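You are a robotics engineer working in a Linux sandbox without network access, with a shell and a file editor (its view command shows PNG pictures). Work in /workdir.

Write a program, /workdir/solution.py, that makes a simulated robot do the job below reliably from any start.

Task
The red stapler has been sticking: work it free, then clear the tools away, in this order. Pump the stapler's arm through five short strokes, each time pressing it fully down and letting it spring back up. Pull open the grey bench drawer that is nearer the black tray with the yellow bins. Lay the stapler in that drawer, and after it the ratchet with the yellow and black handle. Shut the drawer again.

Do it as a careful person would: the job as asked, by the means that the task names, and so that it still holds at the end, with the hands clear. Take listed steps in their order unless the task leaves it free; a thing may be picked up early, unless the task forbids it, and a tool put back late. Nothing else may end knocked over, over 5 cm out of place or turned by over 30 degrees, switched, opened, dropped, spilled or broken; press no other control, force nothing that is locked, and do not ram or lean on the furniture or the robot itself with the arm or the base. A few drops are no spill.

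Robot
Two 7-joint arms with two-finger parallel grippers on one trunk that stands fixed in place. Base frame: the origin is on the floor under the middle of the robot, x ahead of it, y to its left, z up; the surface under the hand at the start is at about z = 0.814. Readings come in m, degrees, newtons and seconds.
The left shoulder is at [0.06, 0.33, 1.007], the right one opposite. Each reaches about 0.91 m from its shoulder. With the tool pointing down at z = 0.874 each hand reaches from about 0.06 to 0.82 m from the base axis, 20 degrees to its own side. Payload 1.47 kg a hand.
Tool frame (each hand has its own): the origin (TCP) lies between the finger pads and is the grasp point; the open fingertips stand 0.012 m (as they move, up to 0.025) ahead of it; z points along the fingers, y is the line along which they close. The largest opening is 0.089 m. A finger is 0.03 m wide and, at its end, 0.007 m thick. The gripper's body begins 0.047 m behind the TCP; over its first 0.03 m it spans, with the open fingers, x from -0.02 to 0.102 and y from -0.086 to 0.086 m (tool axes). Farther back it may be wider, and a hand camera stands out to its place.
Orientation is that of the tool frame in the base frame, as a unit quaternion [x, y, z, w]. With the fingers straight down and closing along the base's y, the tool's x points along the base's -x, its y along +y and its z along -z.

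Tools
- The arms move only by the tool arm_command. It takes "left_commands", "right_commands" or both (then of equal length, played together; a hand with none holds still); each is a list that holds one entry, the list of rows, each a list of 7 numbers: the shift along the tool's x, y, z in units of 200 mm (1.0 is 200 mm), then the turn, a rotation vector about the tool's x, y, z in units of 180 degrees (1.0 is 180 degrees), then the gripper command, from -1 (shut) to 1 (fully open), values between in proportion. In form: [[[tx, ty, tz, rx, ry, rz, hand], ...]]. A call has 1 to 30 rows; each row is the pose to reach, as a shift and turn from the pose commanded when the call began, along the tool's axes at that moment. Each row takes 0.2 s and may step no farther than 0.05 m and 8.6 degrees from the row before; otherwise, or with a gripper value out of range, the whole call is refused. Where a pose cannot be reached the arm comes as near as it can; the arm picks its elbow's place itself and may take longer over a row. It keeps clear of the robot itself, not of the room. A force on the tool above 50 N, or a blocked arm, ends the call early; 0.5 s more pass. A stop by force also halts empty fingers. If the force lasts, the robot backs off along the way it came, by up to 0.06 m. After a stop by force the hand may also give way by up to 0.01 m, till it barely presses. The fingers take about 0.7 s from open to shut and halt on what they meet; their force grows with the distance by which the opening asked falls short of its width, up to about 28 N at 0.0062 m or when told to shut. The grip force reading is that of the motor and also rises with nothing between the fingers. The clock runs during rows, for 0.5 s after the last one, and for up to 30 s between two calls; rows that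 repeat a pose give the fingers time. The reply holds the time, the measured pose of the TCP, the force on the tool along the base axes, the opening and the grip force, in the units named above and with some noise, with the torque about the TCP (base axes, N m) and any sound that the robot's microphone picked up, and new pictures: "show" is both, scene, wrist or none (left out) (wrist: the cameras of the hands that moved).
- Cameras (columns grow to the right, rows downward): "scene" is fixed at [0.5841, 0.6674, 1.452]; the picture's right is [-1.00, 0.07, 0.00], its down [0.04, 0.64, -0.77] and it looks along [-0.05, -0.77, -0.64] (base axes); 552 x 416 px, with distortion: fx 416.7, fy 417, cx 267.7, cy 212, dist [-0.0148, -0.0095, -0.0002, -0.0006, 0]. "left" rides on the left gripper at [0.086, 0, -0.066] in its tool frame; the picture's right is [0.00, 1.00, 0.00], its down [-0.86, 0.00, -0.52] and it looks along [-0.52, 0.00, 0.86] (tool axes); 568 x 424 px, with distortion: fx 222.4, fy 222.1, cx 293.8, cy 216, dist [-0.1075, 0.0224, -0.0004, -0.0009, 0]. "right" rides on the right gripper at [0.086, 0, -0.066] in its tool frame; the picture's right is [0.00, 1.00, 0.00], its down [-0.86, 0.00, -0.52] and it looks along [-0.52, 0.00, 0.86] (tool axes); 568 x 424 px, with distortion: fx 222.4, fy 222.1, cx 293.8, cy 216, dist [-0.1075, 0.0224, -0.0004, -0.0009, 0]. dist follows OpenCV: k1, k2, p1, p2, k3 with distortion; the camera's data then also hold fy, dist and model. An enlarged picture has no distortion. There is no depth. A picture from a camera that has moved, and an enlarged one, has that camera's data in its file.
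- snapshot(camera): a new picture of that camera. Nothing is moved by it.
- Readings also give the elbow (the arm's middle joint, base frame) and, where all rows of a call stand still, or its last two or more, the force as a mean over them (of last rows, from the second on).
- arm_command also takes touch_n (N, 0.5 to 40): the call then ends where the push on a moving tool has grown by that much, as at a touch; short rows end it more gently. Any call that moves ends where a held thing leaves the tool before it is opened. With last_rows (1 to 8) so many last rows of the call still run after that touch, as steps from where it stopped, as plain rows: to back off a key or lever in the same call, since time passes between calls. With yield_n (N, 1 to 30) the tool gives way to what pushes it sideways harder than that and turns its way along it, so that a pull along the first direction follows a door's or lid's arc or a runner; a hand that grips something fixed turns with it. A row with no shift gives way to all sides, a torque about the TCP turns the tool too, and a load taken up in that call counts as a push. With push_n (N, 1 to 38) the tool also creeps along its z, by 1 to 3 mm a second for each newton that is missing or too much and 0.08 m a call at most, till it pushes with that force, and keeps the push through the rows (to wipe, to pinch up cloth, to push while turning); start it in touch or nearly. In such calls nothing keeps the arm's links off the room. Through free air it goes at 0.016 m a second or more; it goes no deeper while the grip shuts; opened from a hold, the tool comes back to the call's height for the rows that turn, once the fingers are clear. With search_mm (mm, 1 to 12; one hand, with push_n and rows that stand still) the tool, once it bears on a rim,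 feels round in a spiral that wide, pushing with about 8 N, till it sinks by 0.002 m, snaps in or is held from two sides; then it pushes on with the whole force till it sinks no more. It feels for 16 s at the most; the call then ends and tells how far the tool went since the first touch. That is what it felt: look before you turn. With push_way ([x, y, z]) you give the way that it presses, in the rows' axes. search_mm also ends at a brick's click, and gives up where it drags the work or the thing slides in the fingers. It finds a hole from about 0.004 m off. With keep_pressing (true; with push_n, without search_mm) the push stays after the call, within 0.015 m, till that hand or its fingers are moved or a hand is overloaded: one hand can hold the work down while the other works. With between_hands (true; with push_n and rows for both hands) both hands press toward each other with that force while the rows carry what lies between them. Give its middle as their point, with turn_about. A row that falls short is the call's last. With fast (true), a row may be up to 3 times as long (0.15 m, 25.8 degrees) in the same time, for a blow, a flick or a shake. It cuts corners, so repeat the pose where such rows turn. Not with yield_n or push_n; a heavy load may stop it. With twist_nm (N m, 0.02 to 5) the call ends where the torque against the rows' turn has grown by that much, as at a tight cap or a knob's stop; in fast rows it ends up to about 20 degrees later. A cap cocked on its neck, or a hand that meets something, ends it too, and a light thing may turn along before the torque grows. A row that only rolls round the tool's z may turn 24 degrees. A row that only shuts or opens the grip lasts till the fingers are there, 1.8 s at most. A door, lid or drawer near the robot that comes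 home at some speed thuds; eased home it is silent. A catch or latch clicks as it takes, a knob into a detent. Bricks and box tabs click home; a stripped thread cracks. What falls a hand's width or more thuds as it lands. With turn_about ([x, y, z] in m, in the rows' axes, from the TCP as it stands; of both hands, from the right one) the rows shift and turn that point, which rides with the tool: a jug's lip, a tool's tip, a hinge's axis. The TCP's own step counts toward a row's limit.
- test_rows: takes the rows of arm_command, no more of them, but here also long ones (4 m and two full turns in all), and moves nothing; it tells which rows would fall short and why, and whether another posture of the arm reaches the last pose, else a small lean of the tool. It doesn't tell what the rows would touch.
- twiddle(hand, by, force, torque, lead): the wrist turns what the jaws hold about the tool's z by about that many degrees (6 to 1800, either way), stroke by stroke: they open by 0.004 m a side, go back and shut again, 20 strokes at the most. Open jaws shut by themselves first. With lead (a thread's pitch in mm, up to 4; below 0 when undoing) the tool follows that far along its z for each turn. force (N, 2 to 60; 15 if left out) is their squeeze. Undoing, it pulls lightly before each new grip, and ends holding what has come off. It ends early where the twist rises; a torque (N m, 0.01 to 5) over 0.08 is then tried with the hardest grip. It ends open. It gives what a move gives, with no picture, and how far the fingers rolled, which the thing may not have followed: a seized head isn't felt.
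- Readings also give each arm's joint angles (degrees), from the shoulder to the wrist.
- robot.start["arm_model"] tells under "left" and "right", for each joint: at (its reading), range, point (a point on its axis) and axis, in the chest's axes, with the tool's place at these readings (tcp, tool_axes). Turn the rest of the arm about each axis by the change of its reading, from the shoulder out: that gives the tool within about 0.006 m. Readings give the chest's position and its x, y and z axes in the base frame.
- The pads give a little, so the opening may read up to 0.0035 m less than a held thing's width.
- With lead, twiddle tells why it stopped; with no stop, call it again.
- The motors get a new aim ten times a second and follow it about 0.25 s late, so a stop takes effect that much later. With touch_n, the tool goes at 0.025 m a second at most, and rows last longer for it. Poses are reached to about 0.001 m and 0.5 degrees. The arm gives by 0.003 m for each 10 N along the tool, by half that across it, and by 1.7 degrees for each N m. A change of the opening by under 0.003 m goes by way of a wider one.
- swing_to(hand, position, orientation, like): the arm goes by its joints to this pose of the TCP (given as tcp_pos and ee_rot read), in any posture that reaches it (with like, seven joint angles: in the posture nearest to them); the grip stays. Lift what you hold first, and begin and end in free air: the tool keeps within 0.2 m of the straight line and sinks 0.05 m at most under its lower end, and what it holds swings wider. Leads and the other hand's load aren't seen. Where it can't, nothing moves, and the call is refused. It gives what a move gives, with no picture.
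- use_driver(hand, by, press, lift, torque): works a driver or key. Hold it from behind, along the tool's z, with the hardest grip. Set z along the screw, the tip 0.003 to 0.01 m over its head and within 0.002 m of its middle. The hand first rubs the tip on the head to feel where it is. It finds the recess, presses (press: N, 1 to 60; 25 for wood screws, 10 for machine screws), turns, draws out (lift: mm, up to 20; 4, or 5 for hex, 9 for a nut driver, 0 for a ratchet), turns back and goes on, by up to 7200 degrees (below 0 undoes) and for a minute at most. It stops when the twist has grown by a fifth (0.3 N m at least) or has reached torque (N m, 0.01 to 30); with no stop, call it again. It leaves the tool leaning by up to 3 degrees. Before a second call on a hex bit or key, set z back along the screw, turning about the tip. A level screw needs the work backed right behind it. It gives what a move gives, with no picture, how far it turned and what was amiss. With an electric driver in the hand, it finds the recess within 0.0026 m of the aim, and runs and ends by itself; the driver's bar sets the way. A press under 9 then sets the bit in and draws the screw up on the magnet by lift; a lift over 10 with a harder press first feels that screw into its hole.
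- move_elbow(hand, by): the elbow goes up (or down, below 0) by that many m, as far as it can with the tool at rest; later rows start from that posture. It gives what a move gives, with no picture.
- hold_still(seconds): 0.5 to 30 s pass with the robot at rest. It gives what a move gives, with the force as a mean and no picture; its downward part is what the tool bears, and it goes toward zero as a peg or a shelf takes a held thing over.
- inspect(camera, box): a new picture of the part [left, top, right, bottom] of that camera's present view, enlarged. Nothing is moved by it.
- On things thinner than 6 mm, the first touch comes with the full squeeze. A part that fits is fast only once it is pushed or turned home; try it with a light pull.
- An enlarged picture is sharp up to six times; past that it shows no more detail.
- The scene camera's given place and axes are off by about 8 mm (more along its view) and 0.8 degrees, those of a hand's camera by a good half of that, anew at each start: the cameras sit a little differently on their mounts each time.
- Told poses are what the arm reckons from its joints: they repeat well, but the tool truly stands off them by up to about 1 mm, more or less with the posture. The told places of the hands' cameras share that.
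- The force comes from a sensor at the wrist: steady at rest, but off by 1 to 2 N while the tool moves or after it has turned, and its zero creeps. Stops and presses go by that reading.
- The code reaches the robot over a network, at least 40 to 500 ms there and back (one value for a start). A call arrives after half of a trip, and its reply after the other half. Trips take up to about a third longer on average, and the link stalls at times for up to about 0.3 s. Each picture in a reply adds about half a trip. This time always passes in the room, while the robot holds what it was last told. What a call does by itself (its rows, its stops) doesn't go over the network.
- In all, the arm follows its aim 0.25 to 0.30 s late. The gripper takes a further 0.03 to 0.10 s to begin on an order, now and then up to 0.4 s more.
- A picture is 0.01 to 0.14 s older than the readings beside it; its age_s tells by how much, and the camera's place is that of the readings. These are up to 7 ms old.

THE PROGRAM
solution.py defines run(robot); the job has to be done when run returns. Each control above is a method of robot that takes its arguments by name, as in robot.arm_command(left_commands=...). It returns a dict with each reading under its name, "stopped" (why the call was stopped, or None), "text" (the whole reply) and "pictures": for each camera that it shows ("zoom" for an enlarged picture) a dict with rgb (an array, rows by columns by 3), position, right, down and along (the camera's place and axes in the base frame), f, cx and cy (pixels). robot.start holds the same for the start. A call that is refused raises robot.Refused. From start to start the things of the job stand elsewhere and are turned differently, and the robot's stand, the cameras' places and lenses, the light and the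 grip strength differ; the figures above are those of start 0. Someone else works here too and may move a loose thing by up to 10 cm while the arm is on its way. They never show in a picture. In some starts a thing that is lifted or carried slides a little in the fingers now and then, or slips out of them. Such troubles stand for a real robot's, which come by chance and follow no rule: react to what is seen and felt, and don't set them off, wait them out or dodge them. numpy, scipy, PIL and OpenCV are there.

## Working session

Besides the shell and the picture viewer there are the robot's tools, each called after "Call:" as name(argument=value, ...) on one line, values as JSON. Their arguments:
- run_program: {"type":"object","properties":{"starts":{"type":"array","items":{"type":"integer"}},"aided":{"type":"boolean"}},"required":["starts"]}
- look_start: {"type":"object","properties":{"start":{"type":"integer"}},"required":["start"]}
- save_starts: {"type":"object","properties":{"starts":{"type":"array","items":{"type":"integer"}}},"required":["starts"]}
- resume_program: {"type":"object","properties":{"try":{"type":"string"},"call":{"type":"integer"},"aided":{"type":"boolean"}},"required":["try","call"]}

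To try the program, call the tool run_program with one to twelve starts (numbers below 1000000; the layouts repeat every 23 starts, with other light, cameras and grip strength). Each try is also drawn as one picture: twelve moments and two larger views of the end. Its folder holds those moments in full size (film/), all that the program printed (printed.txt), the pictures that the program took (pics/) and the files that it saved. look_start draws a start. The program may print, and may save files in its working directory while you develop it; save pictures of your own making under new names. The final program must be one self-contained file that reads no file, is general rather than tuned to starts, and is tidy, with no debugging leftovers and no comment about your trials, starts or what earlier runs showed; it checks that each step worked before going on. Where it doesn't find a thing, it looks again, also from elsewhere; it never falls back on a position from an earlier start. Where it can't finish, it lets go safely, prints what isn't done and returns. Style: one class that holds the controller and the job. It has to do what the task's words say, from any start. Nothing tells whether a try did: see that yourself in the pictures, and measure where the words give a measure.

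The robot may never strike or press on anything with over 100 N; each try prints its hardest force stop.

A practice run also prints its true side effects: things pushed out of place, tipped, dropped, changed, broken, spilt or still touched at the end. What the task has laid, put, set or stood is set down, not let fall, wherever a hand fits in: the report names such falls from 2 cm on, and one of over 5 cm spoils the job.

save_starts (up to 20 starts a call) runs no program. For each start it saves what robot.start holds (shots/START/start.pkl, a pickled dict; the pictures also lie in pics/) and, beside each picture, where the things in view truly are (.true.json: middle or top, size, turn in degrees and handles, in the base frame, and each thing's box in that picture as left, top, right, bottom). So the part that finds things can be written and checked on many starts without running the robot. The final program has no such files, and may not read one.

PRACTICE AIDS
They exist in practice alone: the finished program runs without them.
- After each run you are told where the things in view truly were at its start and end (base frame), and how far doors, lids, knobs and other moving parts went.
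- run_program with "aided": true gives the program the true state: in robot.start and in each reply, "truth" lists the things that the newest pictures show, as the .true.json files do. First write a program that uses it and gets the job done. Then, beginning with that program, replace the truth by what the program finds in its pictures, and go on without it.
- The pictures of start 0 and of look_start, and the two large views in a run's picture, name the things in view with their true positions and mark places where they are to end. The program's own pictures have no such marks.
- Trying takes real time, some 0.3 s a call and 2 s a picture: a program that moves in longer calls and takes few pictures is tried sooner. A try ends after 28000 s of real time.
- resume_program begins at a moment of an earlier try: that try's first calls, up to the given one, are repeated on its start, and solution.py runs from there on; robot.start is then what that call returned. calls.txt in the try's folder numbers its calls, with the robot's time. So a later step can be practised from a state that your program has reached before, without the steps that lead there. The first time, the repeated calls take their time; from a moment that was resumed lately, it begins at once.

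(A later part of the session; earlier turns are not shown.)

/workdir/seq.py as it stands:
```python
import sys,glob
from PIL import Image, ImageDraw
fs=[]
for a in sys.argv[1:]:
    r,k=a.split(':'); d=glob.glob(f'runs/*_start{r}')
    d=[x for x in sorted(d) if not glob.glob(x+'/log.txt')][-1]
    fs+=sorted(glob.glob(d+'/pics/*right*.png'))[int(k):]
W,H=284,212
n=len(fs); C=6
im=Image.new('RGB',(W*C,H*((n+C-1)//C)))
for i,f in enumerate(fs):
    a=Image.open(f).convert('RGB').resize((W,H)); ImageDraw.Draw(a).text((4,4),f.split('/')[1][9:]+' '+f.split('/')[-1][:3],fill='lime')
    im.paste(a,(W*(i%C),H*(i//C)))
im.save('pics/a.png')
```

```bash
cd /workdir && sed -n 900,1346p solution.py
```

```text
        away = place.p - self.to_bench(self.shoulder[TOOL_HAND])
        heading = np.arctan2(away[1], away[0]) - place.yaw
        veer, lean, roll = np.radians(combos((-40, -20, 0, 20, 40), range(0, steepest + 1, 5), range(-180, 180, 10)))
        R = turn(UP, heading + veer) @ turn(Y, -lean) @ turn(UP, roll) @ turn(X, np.pi)
        corners = combos((-0.014, 0.014), (-0.006, 0.006), [self.tip_ahead(0)]).T @ R.transpose(0, 2, 1)
        lowest = corners[..., 2].min(axis=1)
        share = np.exp((lowest[:, None] - corners[..., 2]) / 0.002)
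        contact = (share[..., None] * corners).sum(axis=1) / share.sum(axis=1, keepdims=True)
        aims = Grip(PRESS_SPOT - np.column_stack([contact[:, :2], lowest]), R, 0.0)
        cost = np.degrees(lean) + 25 * (R[:, 0, 0] + 0.2) ** 2 + 10 / share.sum(axis=1)
        for lift in (0.02, -STROKE):
            joints, spare, room = self.assess(TOOL_HAND, self.hand_at(place, aims, lift), 0.0, touching=STAPLER)
            cost += 0.03 * np.abs(joints[:, 6]) + 1000 * np.maximum(0.012 - np.minimum(spare, room), 0)
            cost[(spare < 0.001) | (room < 0.002)] = np.inf
        return Grip(aims.p[cost.argmin()], R[cost.argmin()], 0.0) if np.isfinite(cost.min()) else None

    def stroke(self, gap):
        """Ease the stapler's arm onto its stop and let it up again; tells whether that was felt at the right depth."""
        bottom, idle = self.pose(TOOL_HAND).p[2] - gap - STROKE, self.force(TOOL_HAND)[2]
        sent = 0.0
        for depths in (gap + STROKE + np.array([-0.013, -0.003, 0.003, 0.009, 0.015]), [0.005], [0.005]):
            here = self.pose(TOOL_HAND)
            halted = self.follow(TOOL_HAND, [Pose(here.p - depth * UP, here.R) for depth in depths])["stopped"]
            sent += depths[-1]
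            short, push = self.pose(TOOL_HAND).p[2] - bottom, self.force(TOOL_HAND)[2] - idle
            if halted or push > STOP_FORCE * (1 if short < 0.005 else 3):
                break
        self.shift(TOOL_HAND, sent * UP, 0.021)
        if halted:  # the hand has already given way by the time of the readings
            return -0.005 < short < 0.012
        return push > STOP_FORCE and abs(short) < 0.005

    def pump(self):
        """Make the strokes that are still missing. Each is felt to hit the bottom and seen to come back up."""
        gap = 0.010
        if self.find(STAPLER).roll:
            raise self.Trouble("the stapler lies on its side")
        if self.plan_press(40) is None:
            self.fetch(STAPLER)
        aim = self.plan_press(65)
        if aim is None:
            raise self.Trouble("the stapler's arm is out of reach")
        self.set_fingers(TOOL_HAND, aim.opening)
        while not self.line_up(STAPLER, aim, gap).dip:
            if self.strokes == STROKES:
                return
            if not self.stroke(gap):
                raise self.Trouble("a stroke did not end on the stapler's stop")
            self.strokes += 1
        raise self.Trouble("the stapler's arm stays down")

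    # ------------------------------------------------------------------ the drawer

    def on_handle(self, grip, out, back=0.0):
        """The hand's pose on the handle of the drawer that far out, or backed off from it along the fingers."""
        return Pose(self.to_base(grip.p + out * Y - back * grip.R[..., 2]), self.bench.R @ grip.R)

    def plan_pull(self, hand):
        """The grip on the handle with which a hand opens the drawer widest: (cost, hand, grip, how wide)."""
        tilt, lean, flip, along = combos(range(30, 61, 5), range(-30, 31, 15), (0, 180), (-0.025, 0, 0.025))
        R = turn(X, -np.radians(tilt)) @ turn(Y, np.radians(lean)) @ turn(UP, np.radians(flip)) @ turn(X, np.pi)
        grips = Grip(along[:, None] * X + HANDLE_Z * UP - 0.006 * R[..., 2], R, HANDLE_OPENING)
        corners = combos((-PANEL_HALF, PANEL_HALF), [PANEL_OUT], [HANDLE_Z]).T
        widest, going, last = np.zeros(len(R)), np.ones(len(R), bool), None
        cost = np.abs(tilt - 50) + 0.7 * np.abs(lean) + 200 * np.abs(along)
        for out in np.linspace(0, WIDE_OPEN, 59):
            for back in (0.06, 0.04, 0.02, 0.0):
                joints, spare, room = self.assess(hand, self.on_handle(grips, out, back), HANDLE_OPENING, out)
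                going &= (spare > 0.004) & (room > 0.004) & (joints[:, 3] < 155)
            going &= last is None or np.abs(joints - last).max(axis=1) < 20
            going &= box_distance(self.to_base(corners + out * Y), ROBOT_PLATE).min() > 0
            widest[going], last = out, joints
            cost += going * 0.02 * (np.maximum(25 - joints[:, 5], 0) + np.maximum(np.abs(joints[:, 6]) - 130, 0)
                                    + np.maximum(joints[:, 3] - 135, 0))
        cost -= 1000 * widest
        best = cost.argmin()
        return cost[best], hand, Grip(grips.p[best], R[best], HANDLE_OPENING), widest[best]

    def spot_handle(self, view, reach):
        """How far out the handle's bright bar shows against the dark drawer front, or None."""
        step, half = 0.0005, 32
        outs = self.drawer + np.arange(-reach, reach, step)
        points = outs[:, None, None] * Y + np.linspace(-0.05, 0.05, 21)[:, None] * X + HANDLE_Z * UP
        layers = np.dstack([self.brightness(view), view["free"]])
        light, seen = np.moveaxis(self.sample(layers, self.project(view, self.to_base(points))), -1, 0)
        profile = (light * seen).sum(axis=1) / (seen.sum(axis=1) + 1e-6)
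        middle, beside = [ndimage.uniform_filter1d(profile, size) for size in (half, half // 3)]
        ridge = middle[half:-half] - np.maximum(beside[:-2 * half], beside[2 * half:])
        ridge *= ndimage.minimum_filter1d(seen.mean(axis=1), 2 * half)[half:-half] > 0.3
        return outs[half + ridge.argmax()] if ridge.max() > 0.25 else None

    def face_handle(self, hand, grip):
        """Stand before the handle, and see whether the drawer is still as far out as the hand left it."""
        for back in (0.06, 0.10, 0.15):
            self.travel(hand, self.on_handle(grip, self.drawer, back))
            out = self.spot_handle(self.picture(hand), back)
            if out is not None:
                out -= self.handle_bias.setdefault(hand, out - self.drawer)
                if abs(out - self.drawer) > 0.005 + 0.01 * self.drawer:
                    self.drawer = max(out, 0.0)
                return

    def push_home(self, hand, grip):
        """Ease the drawer on by its handle till a further push gains nothing; tells whether it came to that."""
        for force in (10, 13, 13):
            before = self.pose(hand)
            stopped = self.move(hand, self.on_handle(grip, -0.016), 0.0008, touch_n=force)["stopped"]
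            if stopped and self.is_at(hand, before, 0.001):
                return True
        return False

    def slide_drawer(self, goal):
        """Take the handle, bring the drawer to that opening, let go, and look where it has stayed."""
        hand, grip = self.pull
        self.park(OTHER_HAND if hand == TOOL_HAND else TOOL_HAND)
        self.set_fingers(hand, grip.opening)
        self.swing_over(hand, self.on_handle(grip, self.drawer, 0.06))
        self.face_handle(hand, grip)
        self.move(hand, self.on_handle(grip, self.drawer, 0.04))
        if not self.move(hand, self.on_handle(grip, self.drawer), 0.005, touch_n=6)["stopped"]:
            self.set_fingers(hand, 0.0)
            if abs(self.width(hand) - HANDLE_THICK) < 0.005:
                ease = (1 - np.cos(np.linspace(0, np.pi, 28)[1:])) / 2
                outs = self.drawer + ease * (max(goal, min(self.drawer, NEARLY_SHUT)) - self.drawer)
                stopped = self.follow(hand, [self.on_handle(grip, out) for out in outs])["stopped"]
                on_stop = goal == 0 and not stopped and self.push_home(hand, grip)
                out = (self.to_bench(self.pose(hand).p) - grip.p)[1]
                self.drawer = 0.0 if on_stop and out < NEARLY_SHUT else max(out, 0.001)
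            self.set_fingers(hand, grip.opening)
        self.shift(hand, -0.06 * self.pose(hand).R[:, 2], 0.015)
        self.face_handle(hand, grip)

    def open_drawer(self):
        _, hand, grip, widest = min((self.plan_pull(hand) for hand in self.arms), key=lambda plan: plan[0])
        if widest < 0.18:
            raise self.Trouble("the drawer can't be pulled far enough from here")
        self.pull = hand, grip
        self.slide_drawer(widest)
        if self.drawer < widest - 0.025:
            raise self.Trouble("the drawer did not come far enough out")
        self.park(hand)

    def shut_drawer(self):
        self.slide_drawer(0.0)
        if self.drawer > 0:
            raise self.Trouble("the drawer did not go home")

    # ------------------------------------------------------------------ a tool that has fallen into the drawer

    def yellow_cloud(self, views):
        """The points in and over the drawer at which pictures from all round show yellow."""
        columns = combos(np.arange(-0.28, 0.28, 0.005), np.arange(FRONT_N, self.drawer, 0.005), [0]).T
        points = columns + np.arange(FLOOR_Z - 0.03, TOP_Z + 0.03, 0.005)[:, None, None] * UP
        shown, hidden = np.zeros((2,) + points.shape[:2])
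        for view in views:
            pixels = self.project(view, self.to_base(points))
            shown += self.sample(self.yellow(view) > 0.5, pixels)
            hidden += self.sample(~view["free"], pixels)
        votes = np.minimum(shown + hidden * (shown >= 2), len(views))
        return points[votes >= max(len(views) - 1, np.sort(votes, axis=None)[-40])]

    def ratchet_aslant(self, views):
        """The place of a ratchet whose two yellow parts show at different heights, or None."""
        cloud = self.yellow_cloud(views)
        if len(cloud) < 40:
            return None
        spread = (cloud - cloud.mean(axis=0))[:, :2]
        along = spread @ np.linalg.eigh(spread.T @ spread)[1][:, -1]
        part = along > (along.min() + along.max()) / 2
        lower, upper = sorted((cloud[part], cloud[~part]), key=lambda points: points[:, 2].mean())
        low, high = lower.mean(axis=0), upper.mean(axis=0)
        # The collar is the larger part, and the head beyond it can't be under the floor.
        head_is_down = 2 * low[2] - high[2] + 0.04 * np.log(len(lower) / len(upper)) > FLOOR_Z + 0.006
        collar, way = (low, low - high) if head_is_down else (high, high - low)
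        pitch = -np.arcsin(unit(way)[2])
        if abs(np.linalg.norm(way) - 0.083) > 0.015 or not 0.2 < abs(pitch) < 1.2:
            return None
        return Place(collar - COLLAR * unit(way) - RATCHET.grip_height * UP, np.arctan2(way[1], way[0]), pitch=pitch)

    def stapler_on_its_back(self, views):
        """For a stapler whose dark sole is up, the place of an upright one whose grips close on that sole; or None."""
        sole = combos(np.linspace(-0.063, 0.063, 9), (-0.012, 0, 0.012), [0]).T
        around = np.hstack([combos(np.linspace(-0.06, 0.06, 7), (-0.024, 0.024), [0]),
                            combos((-0.081, 0.081), (-0.012, 0, 0.012), [0])]).T

        def contrast(view, guesses):
            points = self.to_base(placed(np.vstack([sole, around]), Place(guesses[:, :3], guesses[:, 3])))
            light = self.sample(np.log(view["rgb"].max(axis=2) + 8.0), self.project(view, points))
            inner, outer = np.split(light, [len(sole)], axis=1)
            return np.clip(outer - inner.mean(axis=1, keepdims=True), -0.5, 0.5).mean(axis=1) - inner.std(axis=1)

        guesses = combos(np.arange(-0.21, 0.1, 0.008), np.arange(FRONT_N, self.drawer + PANEL_IN, 0.012),
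                         [FLOOR_Z + 0.06], np.radians(np.arange(0, 180, 9))).T
        for size in (0.006, 0.006, 0.003, 0.003, 0.0015, 0.0):
            scores = np.median([contrast(view, guesses) for view in views], axis=0)
            best = guesses[scores.argmax()]
            guesses = best + size * combos((-1, 0, 1), (-1, 0, 1), (-2, 0, 2), (-15, 0, 15)).T
        return Place(best[:3] - 0.035 * UP, best[3]) if scores.max() > 0.17 else None

    # ------------------------------------------------------------------ laying the tools in the drawer

    def map_floor(self, views):
        """For each cell of the drawer's floor, how far it is from what lies there (below 0 inside a thing)."""
        cells = MAP_CORNER + MAP_CELL * np.stack(np.meshgrid(np.arange(240), np.arange(250)), axis=-1)
        cells = np.dstack([cells, np.full(cells.shape[:2], FLOOR_Z)])
        known, taken = np.zeros((2,) + cells.shape[:2], bool)
        for view in views:
            pixels, eye = self.project(view, self.to_base(cells)), self.to_bench(self.camera(view).p)
            seen = self.sample(view["free"], pixels) > 0.99
            for height in (FLOOR_Z, RIM_Z, CARCASS[0][0][2], TOP_Z):
                u, n, _ = np.moveaxis(cells + (eye - cells) * (height - FLOOR_Z) / (eye[2] - FLOOR_Z), -1, 0)
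                seen &= n > FRONT_N if height > RIM_Z else (np.abs(u) < FLOOR_HALF) & (n < self.drawer + PANEL_IN)
            seen = ndimage.binary_erosion(seen, iterations=5)
            nearest = ndimage.distance_transform_edt(~seen, return_distances=False, return_indices=True)
            colour = self.sample(cv2.GaussianBlur(view["rgb"], (0, 0), 0.8), pixels)[tuple(nearest)]
            ground = cv2.medianBlur(colour.astype(np.uint8), 41)
            unlike = np.log(colour + 15) - np.log(ground + 15.0)
            sharp = np.minimum(np.abs(unlike), np.abs(unlike - cv2.GaussianBlur(unlike, (0, 0), 2.5))).max(axis=2)
            taken |= seen & ((sharp > 0.07) | (np.abs(unlike).max(axis=2) > 0.45))
            known |= seen
        patches, _ = ndimage.label(ndimage.binary_closing(taken, iterations=3))
        taken = (patches > 0) & (np.bincount(patches.ravel())[patches] > 20)
        taken[0, 0] = True
        gaps = MAP_CELL * (ndimage.distance_transform_edt(~taken) - ndimage.distance_transform_edt(taken))
        return np.where(ndimage.binary_dilation(known, iterations=5), gaps, np.minimum(gaps, 0.009))

    def floor_gaps(self, points):
        cells = (points[..., :2] - MAP_CORNER) / MAP_CELL
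        return ndimage.map_coordinates(self.floor_map.T, np.moveaxis(cells, -1, 0), order=0)

    @staticmethod
    def entry(kind, spots):
        """Where tools come down past the bench's edge, to go lengthwise from there to spots on the floor."""
        way = turn(UP, spots.yaw)[..., 0]
        under = FRONT_N + 0.025 - placed(box_points(kind, spots.roll), spots)[..., 1].min(axis=-1)
        return spots._replace(p=spots.p + way * (np.maximum(under, 0) / (way[..., 1] + 1e-9))[..., None])

    def free_spots(self, kind):
        """Places for a tool on the drawer's floor, with a cost for what already lies at or near each."""
        roll = self.places[kind].roll
        u, n, z, yaw = combos(np.arange(-0.18, 0.19, 0.02), np.arange(-0.09, self.drawer - 0.08, 0.007), [FLOOR_Z],
                              np.radians(np.arange(0, 360, 15)))
        spots = Place(np.column_stack([u, n, z]), yaw, roll)
        entries, size = self.entry(kind, spots), size_as_it_lies(kind, roll)
        u, n, _ = np.moveaxis(np.hstack([placed(box_points(kind, roll), at) for at in (spots, entries)]), -1, 0)
        leeway = np.minimum(FLOOR_HALF - np.abs(u), self.drawer + PANEL_IN - n).min(axis=1)
        fits = (leeway > 0.014) & (n.min(axis=1) > -0.165)
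        tight = 10 * np.linalg.norm(entries.p - spots.p, axis=1) + 30 * np.maximum(0.035 - leeway, 0)
        spots = Place(spots.p[fits], yaw[fits], roll)
        body = combos(np.linspace(-0.5, 0.5, 15), np.linspace(-0.5, 0.5, 4), [0.5]).T * size
        fingers = combos(np.linspace(-1, 1, 5), (-1, 1), [0]).T * [0.02, kind.grip_width / 2 + 0.012, 0]
        points = placed(np.vstack([body, fingers + kind.grips[0] * X]), spots)
        gaps = self.floor_gaps(points)
        for other in self.places.keys() - {kind}:
            gaps = np.minimum(gaps, 3 * (self.distance_to(other, points) - 0.012))
        return spots, 20 * (np.maximum(1 - gaps / 0.012, 0) ** 2).mean(axis=1) + tight[fits]

    def options(self, kind):
        """The ways to lay a tool in the drawer, the best first: (cost, grip, spot)."""
        spots, crowding = self.free_spots(kind)
        entries, grips = self.entry(kind, spots), self.grips(kind)
        opening = (kind.size[2] if spots.roll else kind.grip_width) + 0.012
        best, chosen = np.full(len(crowding), np.inf), np.zeros(len(crowding), int)
        for number, (price, grip, wrist) in enumerate(grips):
            cost = crowding + price
            left = np.flatnonzero(cost < np.minimum(best, best.min(initial=30) + 2))
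            for at, lift in ((spots, 0.0), (entries, 0.09), (spots, 0.035), (entries, 0.15), (entries, 0.22)):
                poses = self.hand_at(Place(at.p[left], at.yaw[left]), grip, lift)
                joints, spare, room = self.assess(TOOL_HAND, poses, opening, holding=kind)
                cost[left] += (30 * np.maximum(0.015 - np.minimum(spare, room), 0)
                               + 0.1 * ((joints[:, 6] - wrist) / 120) ** 2)
                left = left[(spare > 0.002) & (room > 0.004) & (cost[left] < best[left])]
            best[left], chosen[left] = cost[left], number
        return [(best[i], grips[chosen[i]][1], Place(spots.p[i], spots.yaw[i], spots.roll))
                for i in np.argsort(best)[:600] if np.isfinite(best[i])]

    def leaving_room(self, options, kind, later):
        """A tool's options, ranked with the best that each one leaves for the tool that comes later."""
        others = self.options(later) if later in self.places else []
        if not others:
            return options

        def spine(tool, spot):
            return placed(np.linspace(-0.42, 0.42, 7)[:, None] * tool.size[0] * X, spot)

        costs, spines = np.array([other[0] for other in others]), np.array([spine(later, other[2]) for other in others])

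        def total(option):
            gaps = np.linalg.norm(spines[:, :, None] - spine(kind, option[2]), axis=-1).min(axis=(1, 2))
            return option[0] + (costs + 400 * np.maximum(0.07 - gaps, 0)).min()

        return sorted(options, key=total)

    def plan_carry(self, kind, grip, spot):
        """Stations (u, n, z, yaw) on a tool's way to a spot: low, round the scale, always over bench or drawer."""
        place, entry = self.places[kind], self.entry(kind, spot)
        gates = [[LANE, place.p[1]], [LANE, FRONT_N - 0.02], [LANE, min(entry.p[1], 0.02)]]
        gates = [] if in_drawer(place) else gates[int(place.p[0] < LANE):]
        headings = sorted(place.yaw + np.radians(np.arange(-180, 181, 15)),
                          key=lambda heading: abs(heading - place.yaw) + 1.1 * abs(wrap(spot.yaw - heading)))
        # A tool that is taken on its side or aslant may hang down from the fingers.
        lifts = (0.125, 0.15, 0.10, 0.07) if place.roll or place.pitch else (0.045, 0.07, 0.105, 0.15)
        over = entry.p + (kind.size[0] / 2 - grip.p[0] if place.pitch else 0) * turn(UP, spot.yaw)[:, 0]
        for lift, heading in itertools.product(lifts, headings):
            height, yaw = place.p[2] + lift, heading + wrap(spot.yaw - heading)
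            stations = np.array([[*place.p[:2], place.p[2] + 0.015, place.yaw], [*place.p[:2], height, place.yaw],
                                 *([*gate, height, heading] for gate in gates), [*over[:2], height, yaw],
                                 [*entry.p[:2], FLOOR_Z + 0.07, yaw], [*entry.p[:2], FLOOR_Z + 0.035, yaw],
                                 [*spot.p[:2], FLOOR_Z + 0.035, yaw]])
            way, body = self.through(stations, 0.02), box_points(kind, place.roll)
            if self.clearance(placed(body, self.through(stations[1:-3], 0.02)), self.drawer).min() < 0.015:
                continue
            gaps = [self.distance_to(other, placed(body, way)).min(axis=1) for other in self.places.keys() - {kind}]
            if any(gap.min() < min(0.015, gap[0], gap[-1]) for gap in gaps):
                continue
            joints, spare, room = self.assess(TOOL_HAND, self.hand_at(way, grip), kind.grip_width, holding=kind)
            if spare.min() > 0 and room.min() > 0.002 and np.abs(np.diff(joints, axis=0)).max() < 40:
                return stations
        return None

    @staticmethod
    def through(stations, step):
        """Places at short steps along a row of stations (u, n, z, yaw)."""
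        legs = [np.linspace(a, b, int(max(np.linalg.norm(b[:3] - a[:3]) / step, abs(b[3] - a[3]) / 0.12)) + 2)[1:]
                for a, b in zip(stations, stations[1:])]
        steps = np.vstack([stations[:1], *legs])
        return Place(steps[:, :3], steps[:, 3])

    def plan_stowing(self, kind, later):
        """A grip on a tool, a spot for it in the drawer and the stations on its way there, or None."""
        options = self.options(kind)
        for _, grip, spot in self.leaving_room(options, kind, later)[:150]:
            stations = self.plan_carry(kind, grip, spot)
            if stations is not None:
                return grip, spot, stations
        return None

    def carry(self, grip, stations, step, **options):
        """Take the hand along stations; tells whether it got to the last one."""
        poses = [Pose(*pose) for pose in zip(*self.hand_at(self.through(stations, step), grip))]
        return not self.follow(TOOL_HAND, poses, **options)["stopped"] and self.is_at(TOOL_HAND, poses[-1], 0.012)

    def set_down(self, height):
        """Lower the hand till what it holds bears, and let go; tells whether that was felt at about that height."""
        felt = False
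        for force in (4, 9):
            above = self.pose(TOOL_HAND).p[2] - height
            if self.holds() and (above > 0.004 or not felt):
                felt = bool(self.shift(TOOL_HAND, -(above + 0.012) * UP, 0.003, touch_n=force)["stopped"])
        felt = felt and self.holds() and self.pose(TOOL_HAND).p[2] < height + 0.04
        self.set_fingers(TOOL_HAND, min(self.width(TOOL_HAND) + 0.012, FULL_OPENING))
        return felt

    def lay_out(self, goal):
        """Land a ratchet that hangs by its collar on its head, and bring the hand down behind that in an arc."""
        self.shift(TOOL_HAND, (goal.p[2] + 0.03 - self.pose(TOOL_HAND).p[2]) * UP, 0.004, touch_n=3)
        span = self.pose(TOOL_HAND).p - goal.p
        arc = [Pose(goal.p + span * [1 - np.sin(angle), 1 - np.sin(angle), np.cos(angle)], goal.R)
               for angle in np.linspace(0.05, 1.2, 24)]
        self.follow(TOOL_HAND, arc, touch_n=10)

    def lay_in(self, kind, grip, spot, stations):
        """Take a tool to its spot in the drawer, set it down there, and bring the hand out again."""
        self.take_hold(kind, grip, to_carry=True)
        self.lifts[kind] += 1
        hangs = self.places.pop(kind).pitch != 0
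        self.lost_heading.pop(kind, None)
        if not (self.carry(grip, stations[:-3], 0.02) and (hangs or self.carry(grip, stations[-4:-2], 0.012))):
            along = self.pose(TOOL_HAND).R @ grip.R[0] @ self.bench.R
            self.lost_heading[kind] = np.arctan2(along[1], along[0])
            raise self.Trouble(f"the {kind.name} did not get to the drawer")
        if hangs:
            self.lay_out(self.hand_at(self.entry(kind, spot), grip))
        self.carry(grip, stations[-2 if hangs else -3:], 0.005, touch_n=5)
        laid = self.set_down(self.hand_at(spot, grip).p[2])
        self.shift(TOOL_HAND, 0.03 * UP, 0.012)
        self.carry(grip, stations[[-3, -4]], 0.02)
        self.places[kind] = spot
        if not laid:
            raise self.Trouble(f"the {kind.name} was not felt to bear on the drawer's floor")

    def stow(self, kind, later=None):
        """Lay a tool in the drawer and see it lie there. One that has slipped into the drawer is laid anew."""
        if self.floor_map is None:
            middle = self.drawer / 2 - 0.06
            self.floor_map = self.map_floor([self.look_at(TOOL_HAND, [u, middle, FLOOR_Z], 0.38, 10, roll)
                                             for u, roll in ((-0.08, -60), (0.06, 0))])
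        inside, plan = in_drawer(self.find(kind)), None
        if inside and kind is RATCHET and STAPLER in self.places:
            self.look_closely(STAPLER)
        if not inside or self.misses < 4:
            if self.misses % 3 == 2 or not any(cost < 3.5 for cost, *_ in self.grips(kind)):
                self.fetch(kind)
            plan = self.plan_stowing(kind, later)
        place = self.places[kind]
        if plan is None and place.p[2] + kind.size[2] + kind.size[0] / 2 * abs(place.pitch) < RIM_Z:
            print(f"The {kind.name} slipped into the drawer, and stays as it fell.")
            self.misses = 0
            return
        if plan is None:
            raise self.Trouble(f"the hand can't take the {kind.name} from where it lies to the drawer")
        self.lay_in(kind, *plan)
        place = self.look_closely(kind)
        if place is not None and not in_drawer(place):
            raise self.Trouble(f"the {kind.name} is not in the drawer")

    # ------------------------------------------------------------------ the job

    def let_go(self):
        """Set down whatever the tool hand still holds."""
        if self.holds():
            self.set_down(FLOOR_Z + 0.03)
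            self.shift(TOOL_HAND, 0.04 * UP, 0.012)

    def stand_clear(self):
        for hand in (OTHER_HAND, TOOL_HAND):
            self.park(hand)

    def attempt(self, step, tries):
        """Try a step till it works; gives None, or the last thing that went wrong."""
        for _ in range(tries):
            try:
                self.let_go()
                return step()
            except (self.Trouble, self.robot.Refused) as error:
                trouble = error
        return trouble

    def run(self):
        steps = [("find the bench", self.survey, 2),
                 ("pump the stapler", self.pump, 9),
                 ("open the drawer", self.open_drawer, 3),
                 ("lay the stapler in the drawer", lambda: self.stow(STAPLER, later=RATCHET), 12),
                 ("lay the ratchet in the drawer", lambda: self.stow(RATCHET), 12),
                 ("shut the drawer", self.shut_drawer, 3)]
        for number, (_, step, tries) in enumerate(steps):
            trouble = self.attempt(step, tries)
            if trouble:
                print(f"Stopped, since {trouble}. Not done: {'; '.join(name for name, *_ in steps[number:])}.")
                break
        trouble = self.attempt(self.stand_clear, 2)
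        if trouble:
            print(f"The hands could not be taken clear: {trouble}.")


def run(robot):
    Job(robot).run()
```

```bash
cd /workdir && python3 seq.py 400:11 402:11 404:11 && cp pics/a.png pics/a1.png && python3 seq.py 406:11 407:11 403:11 && cp pics/a.png pics/a2.png
```

```text
(no output)
```

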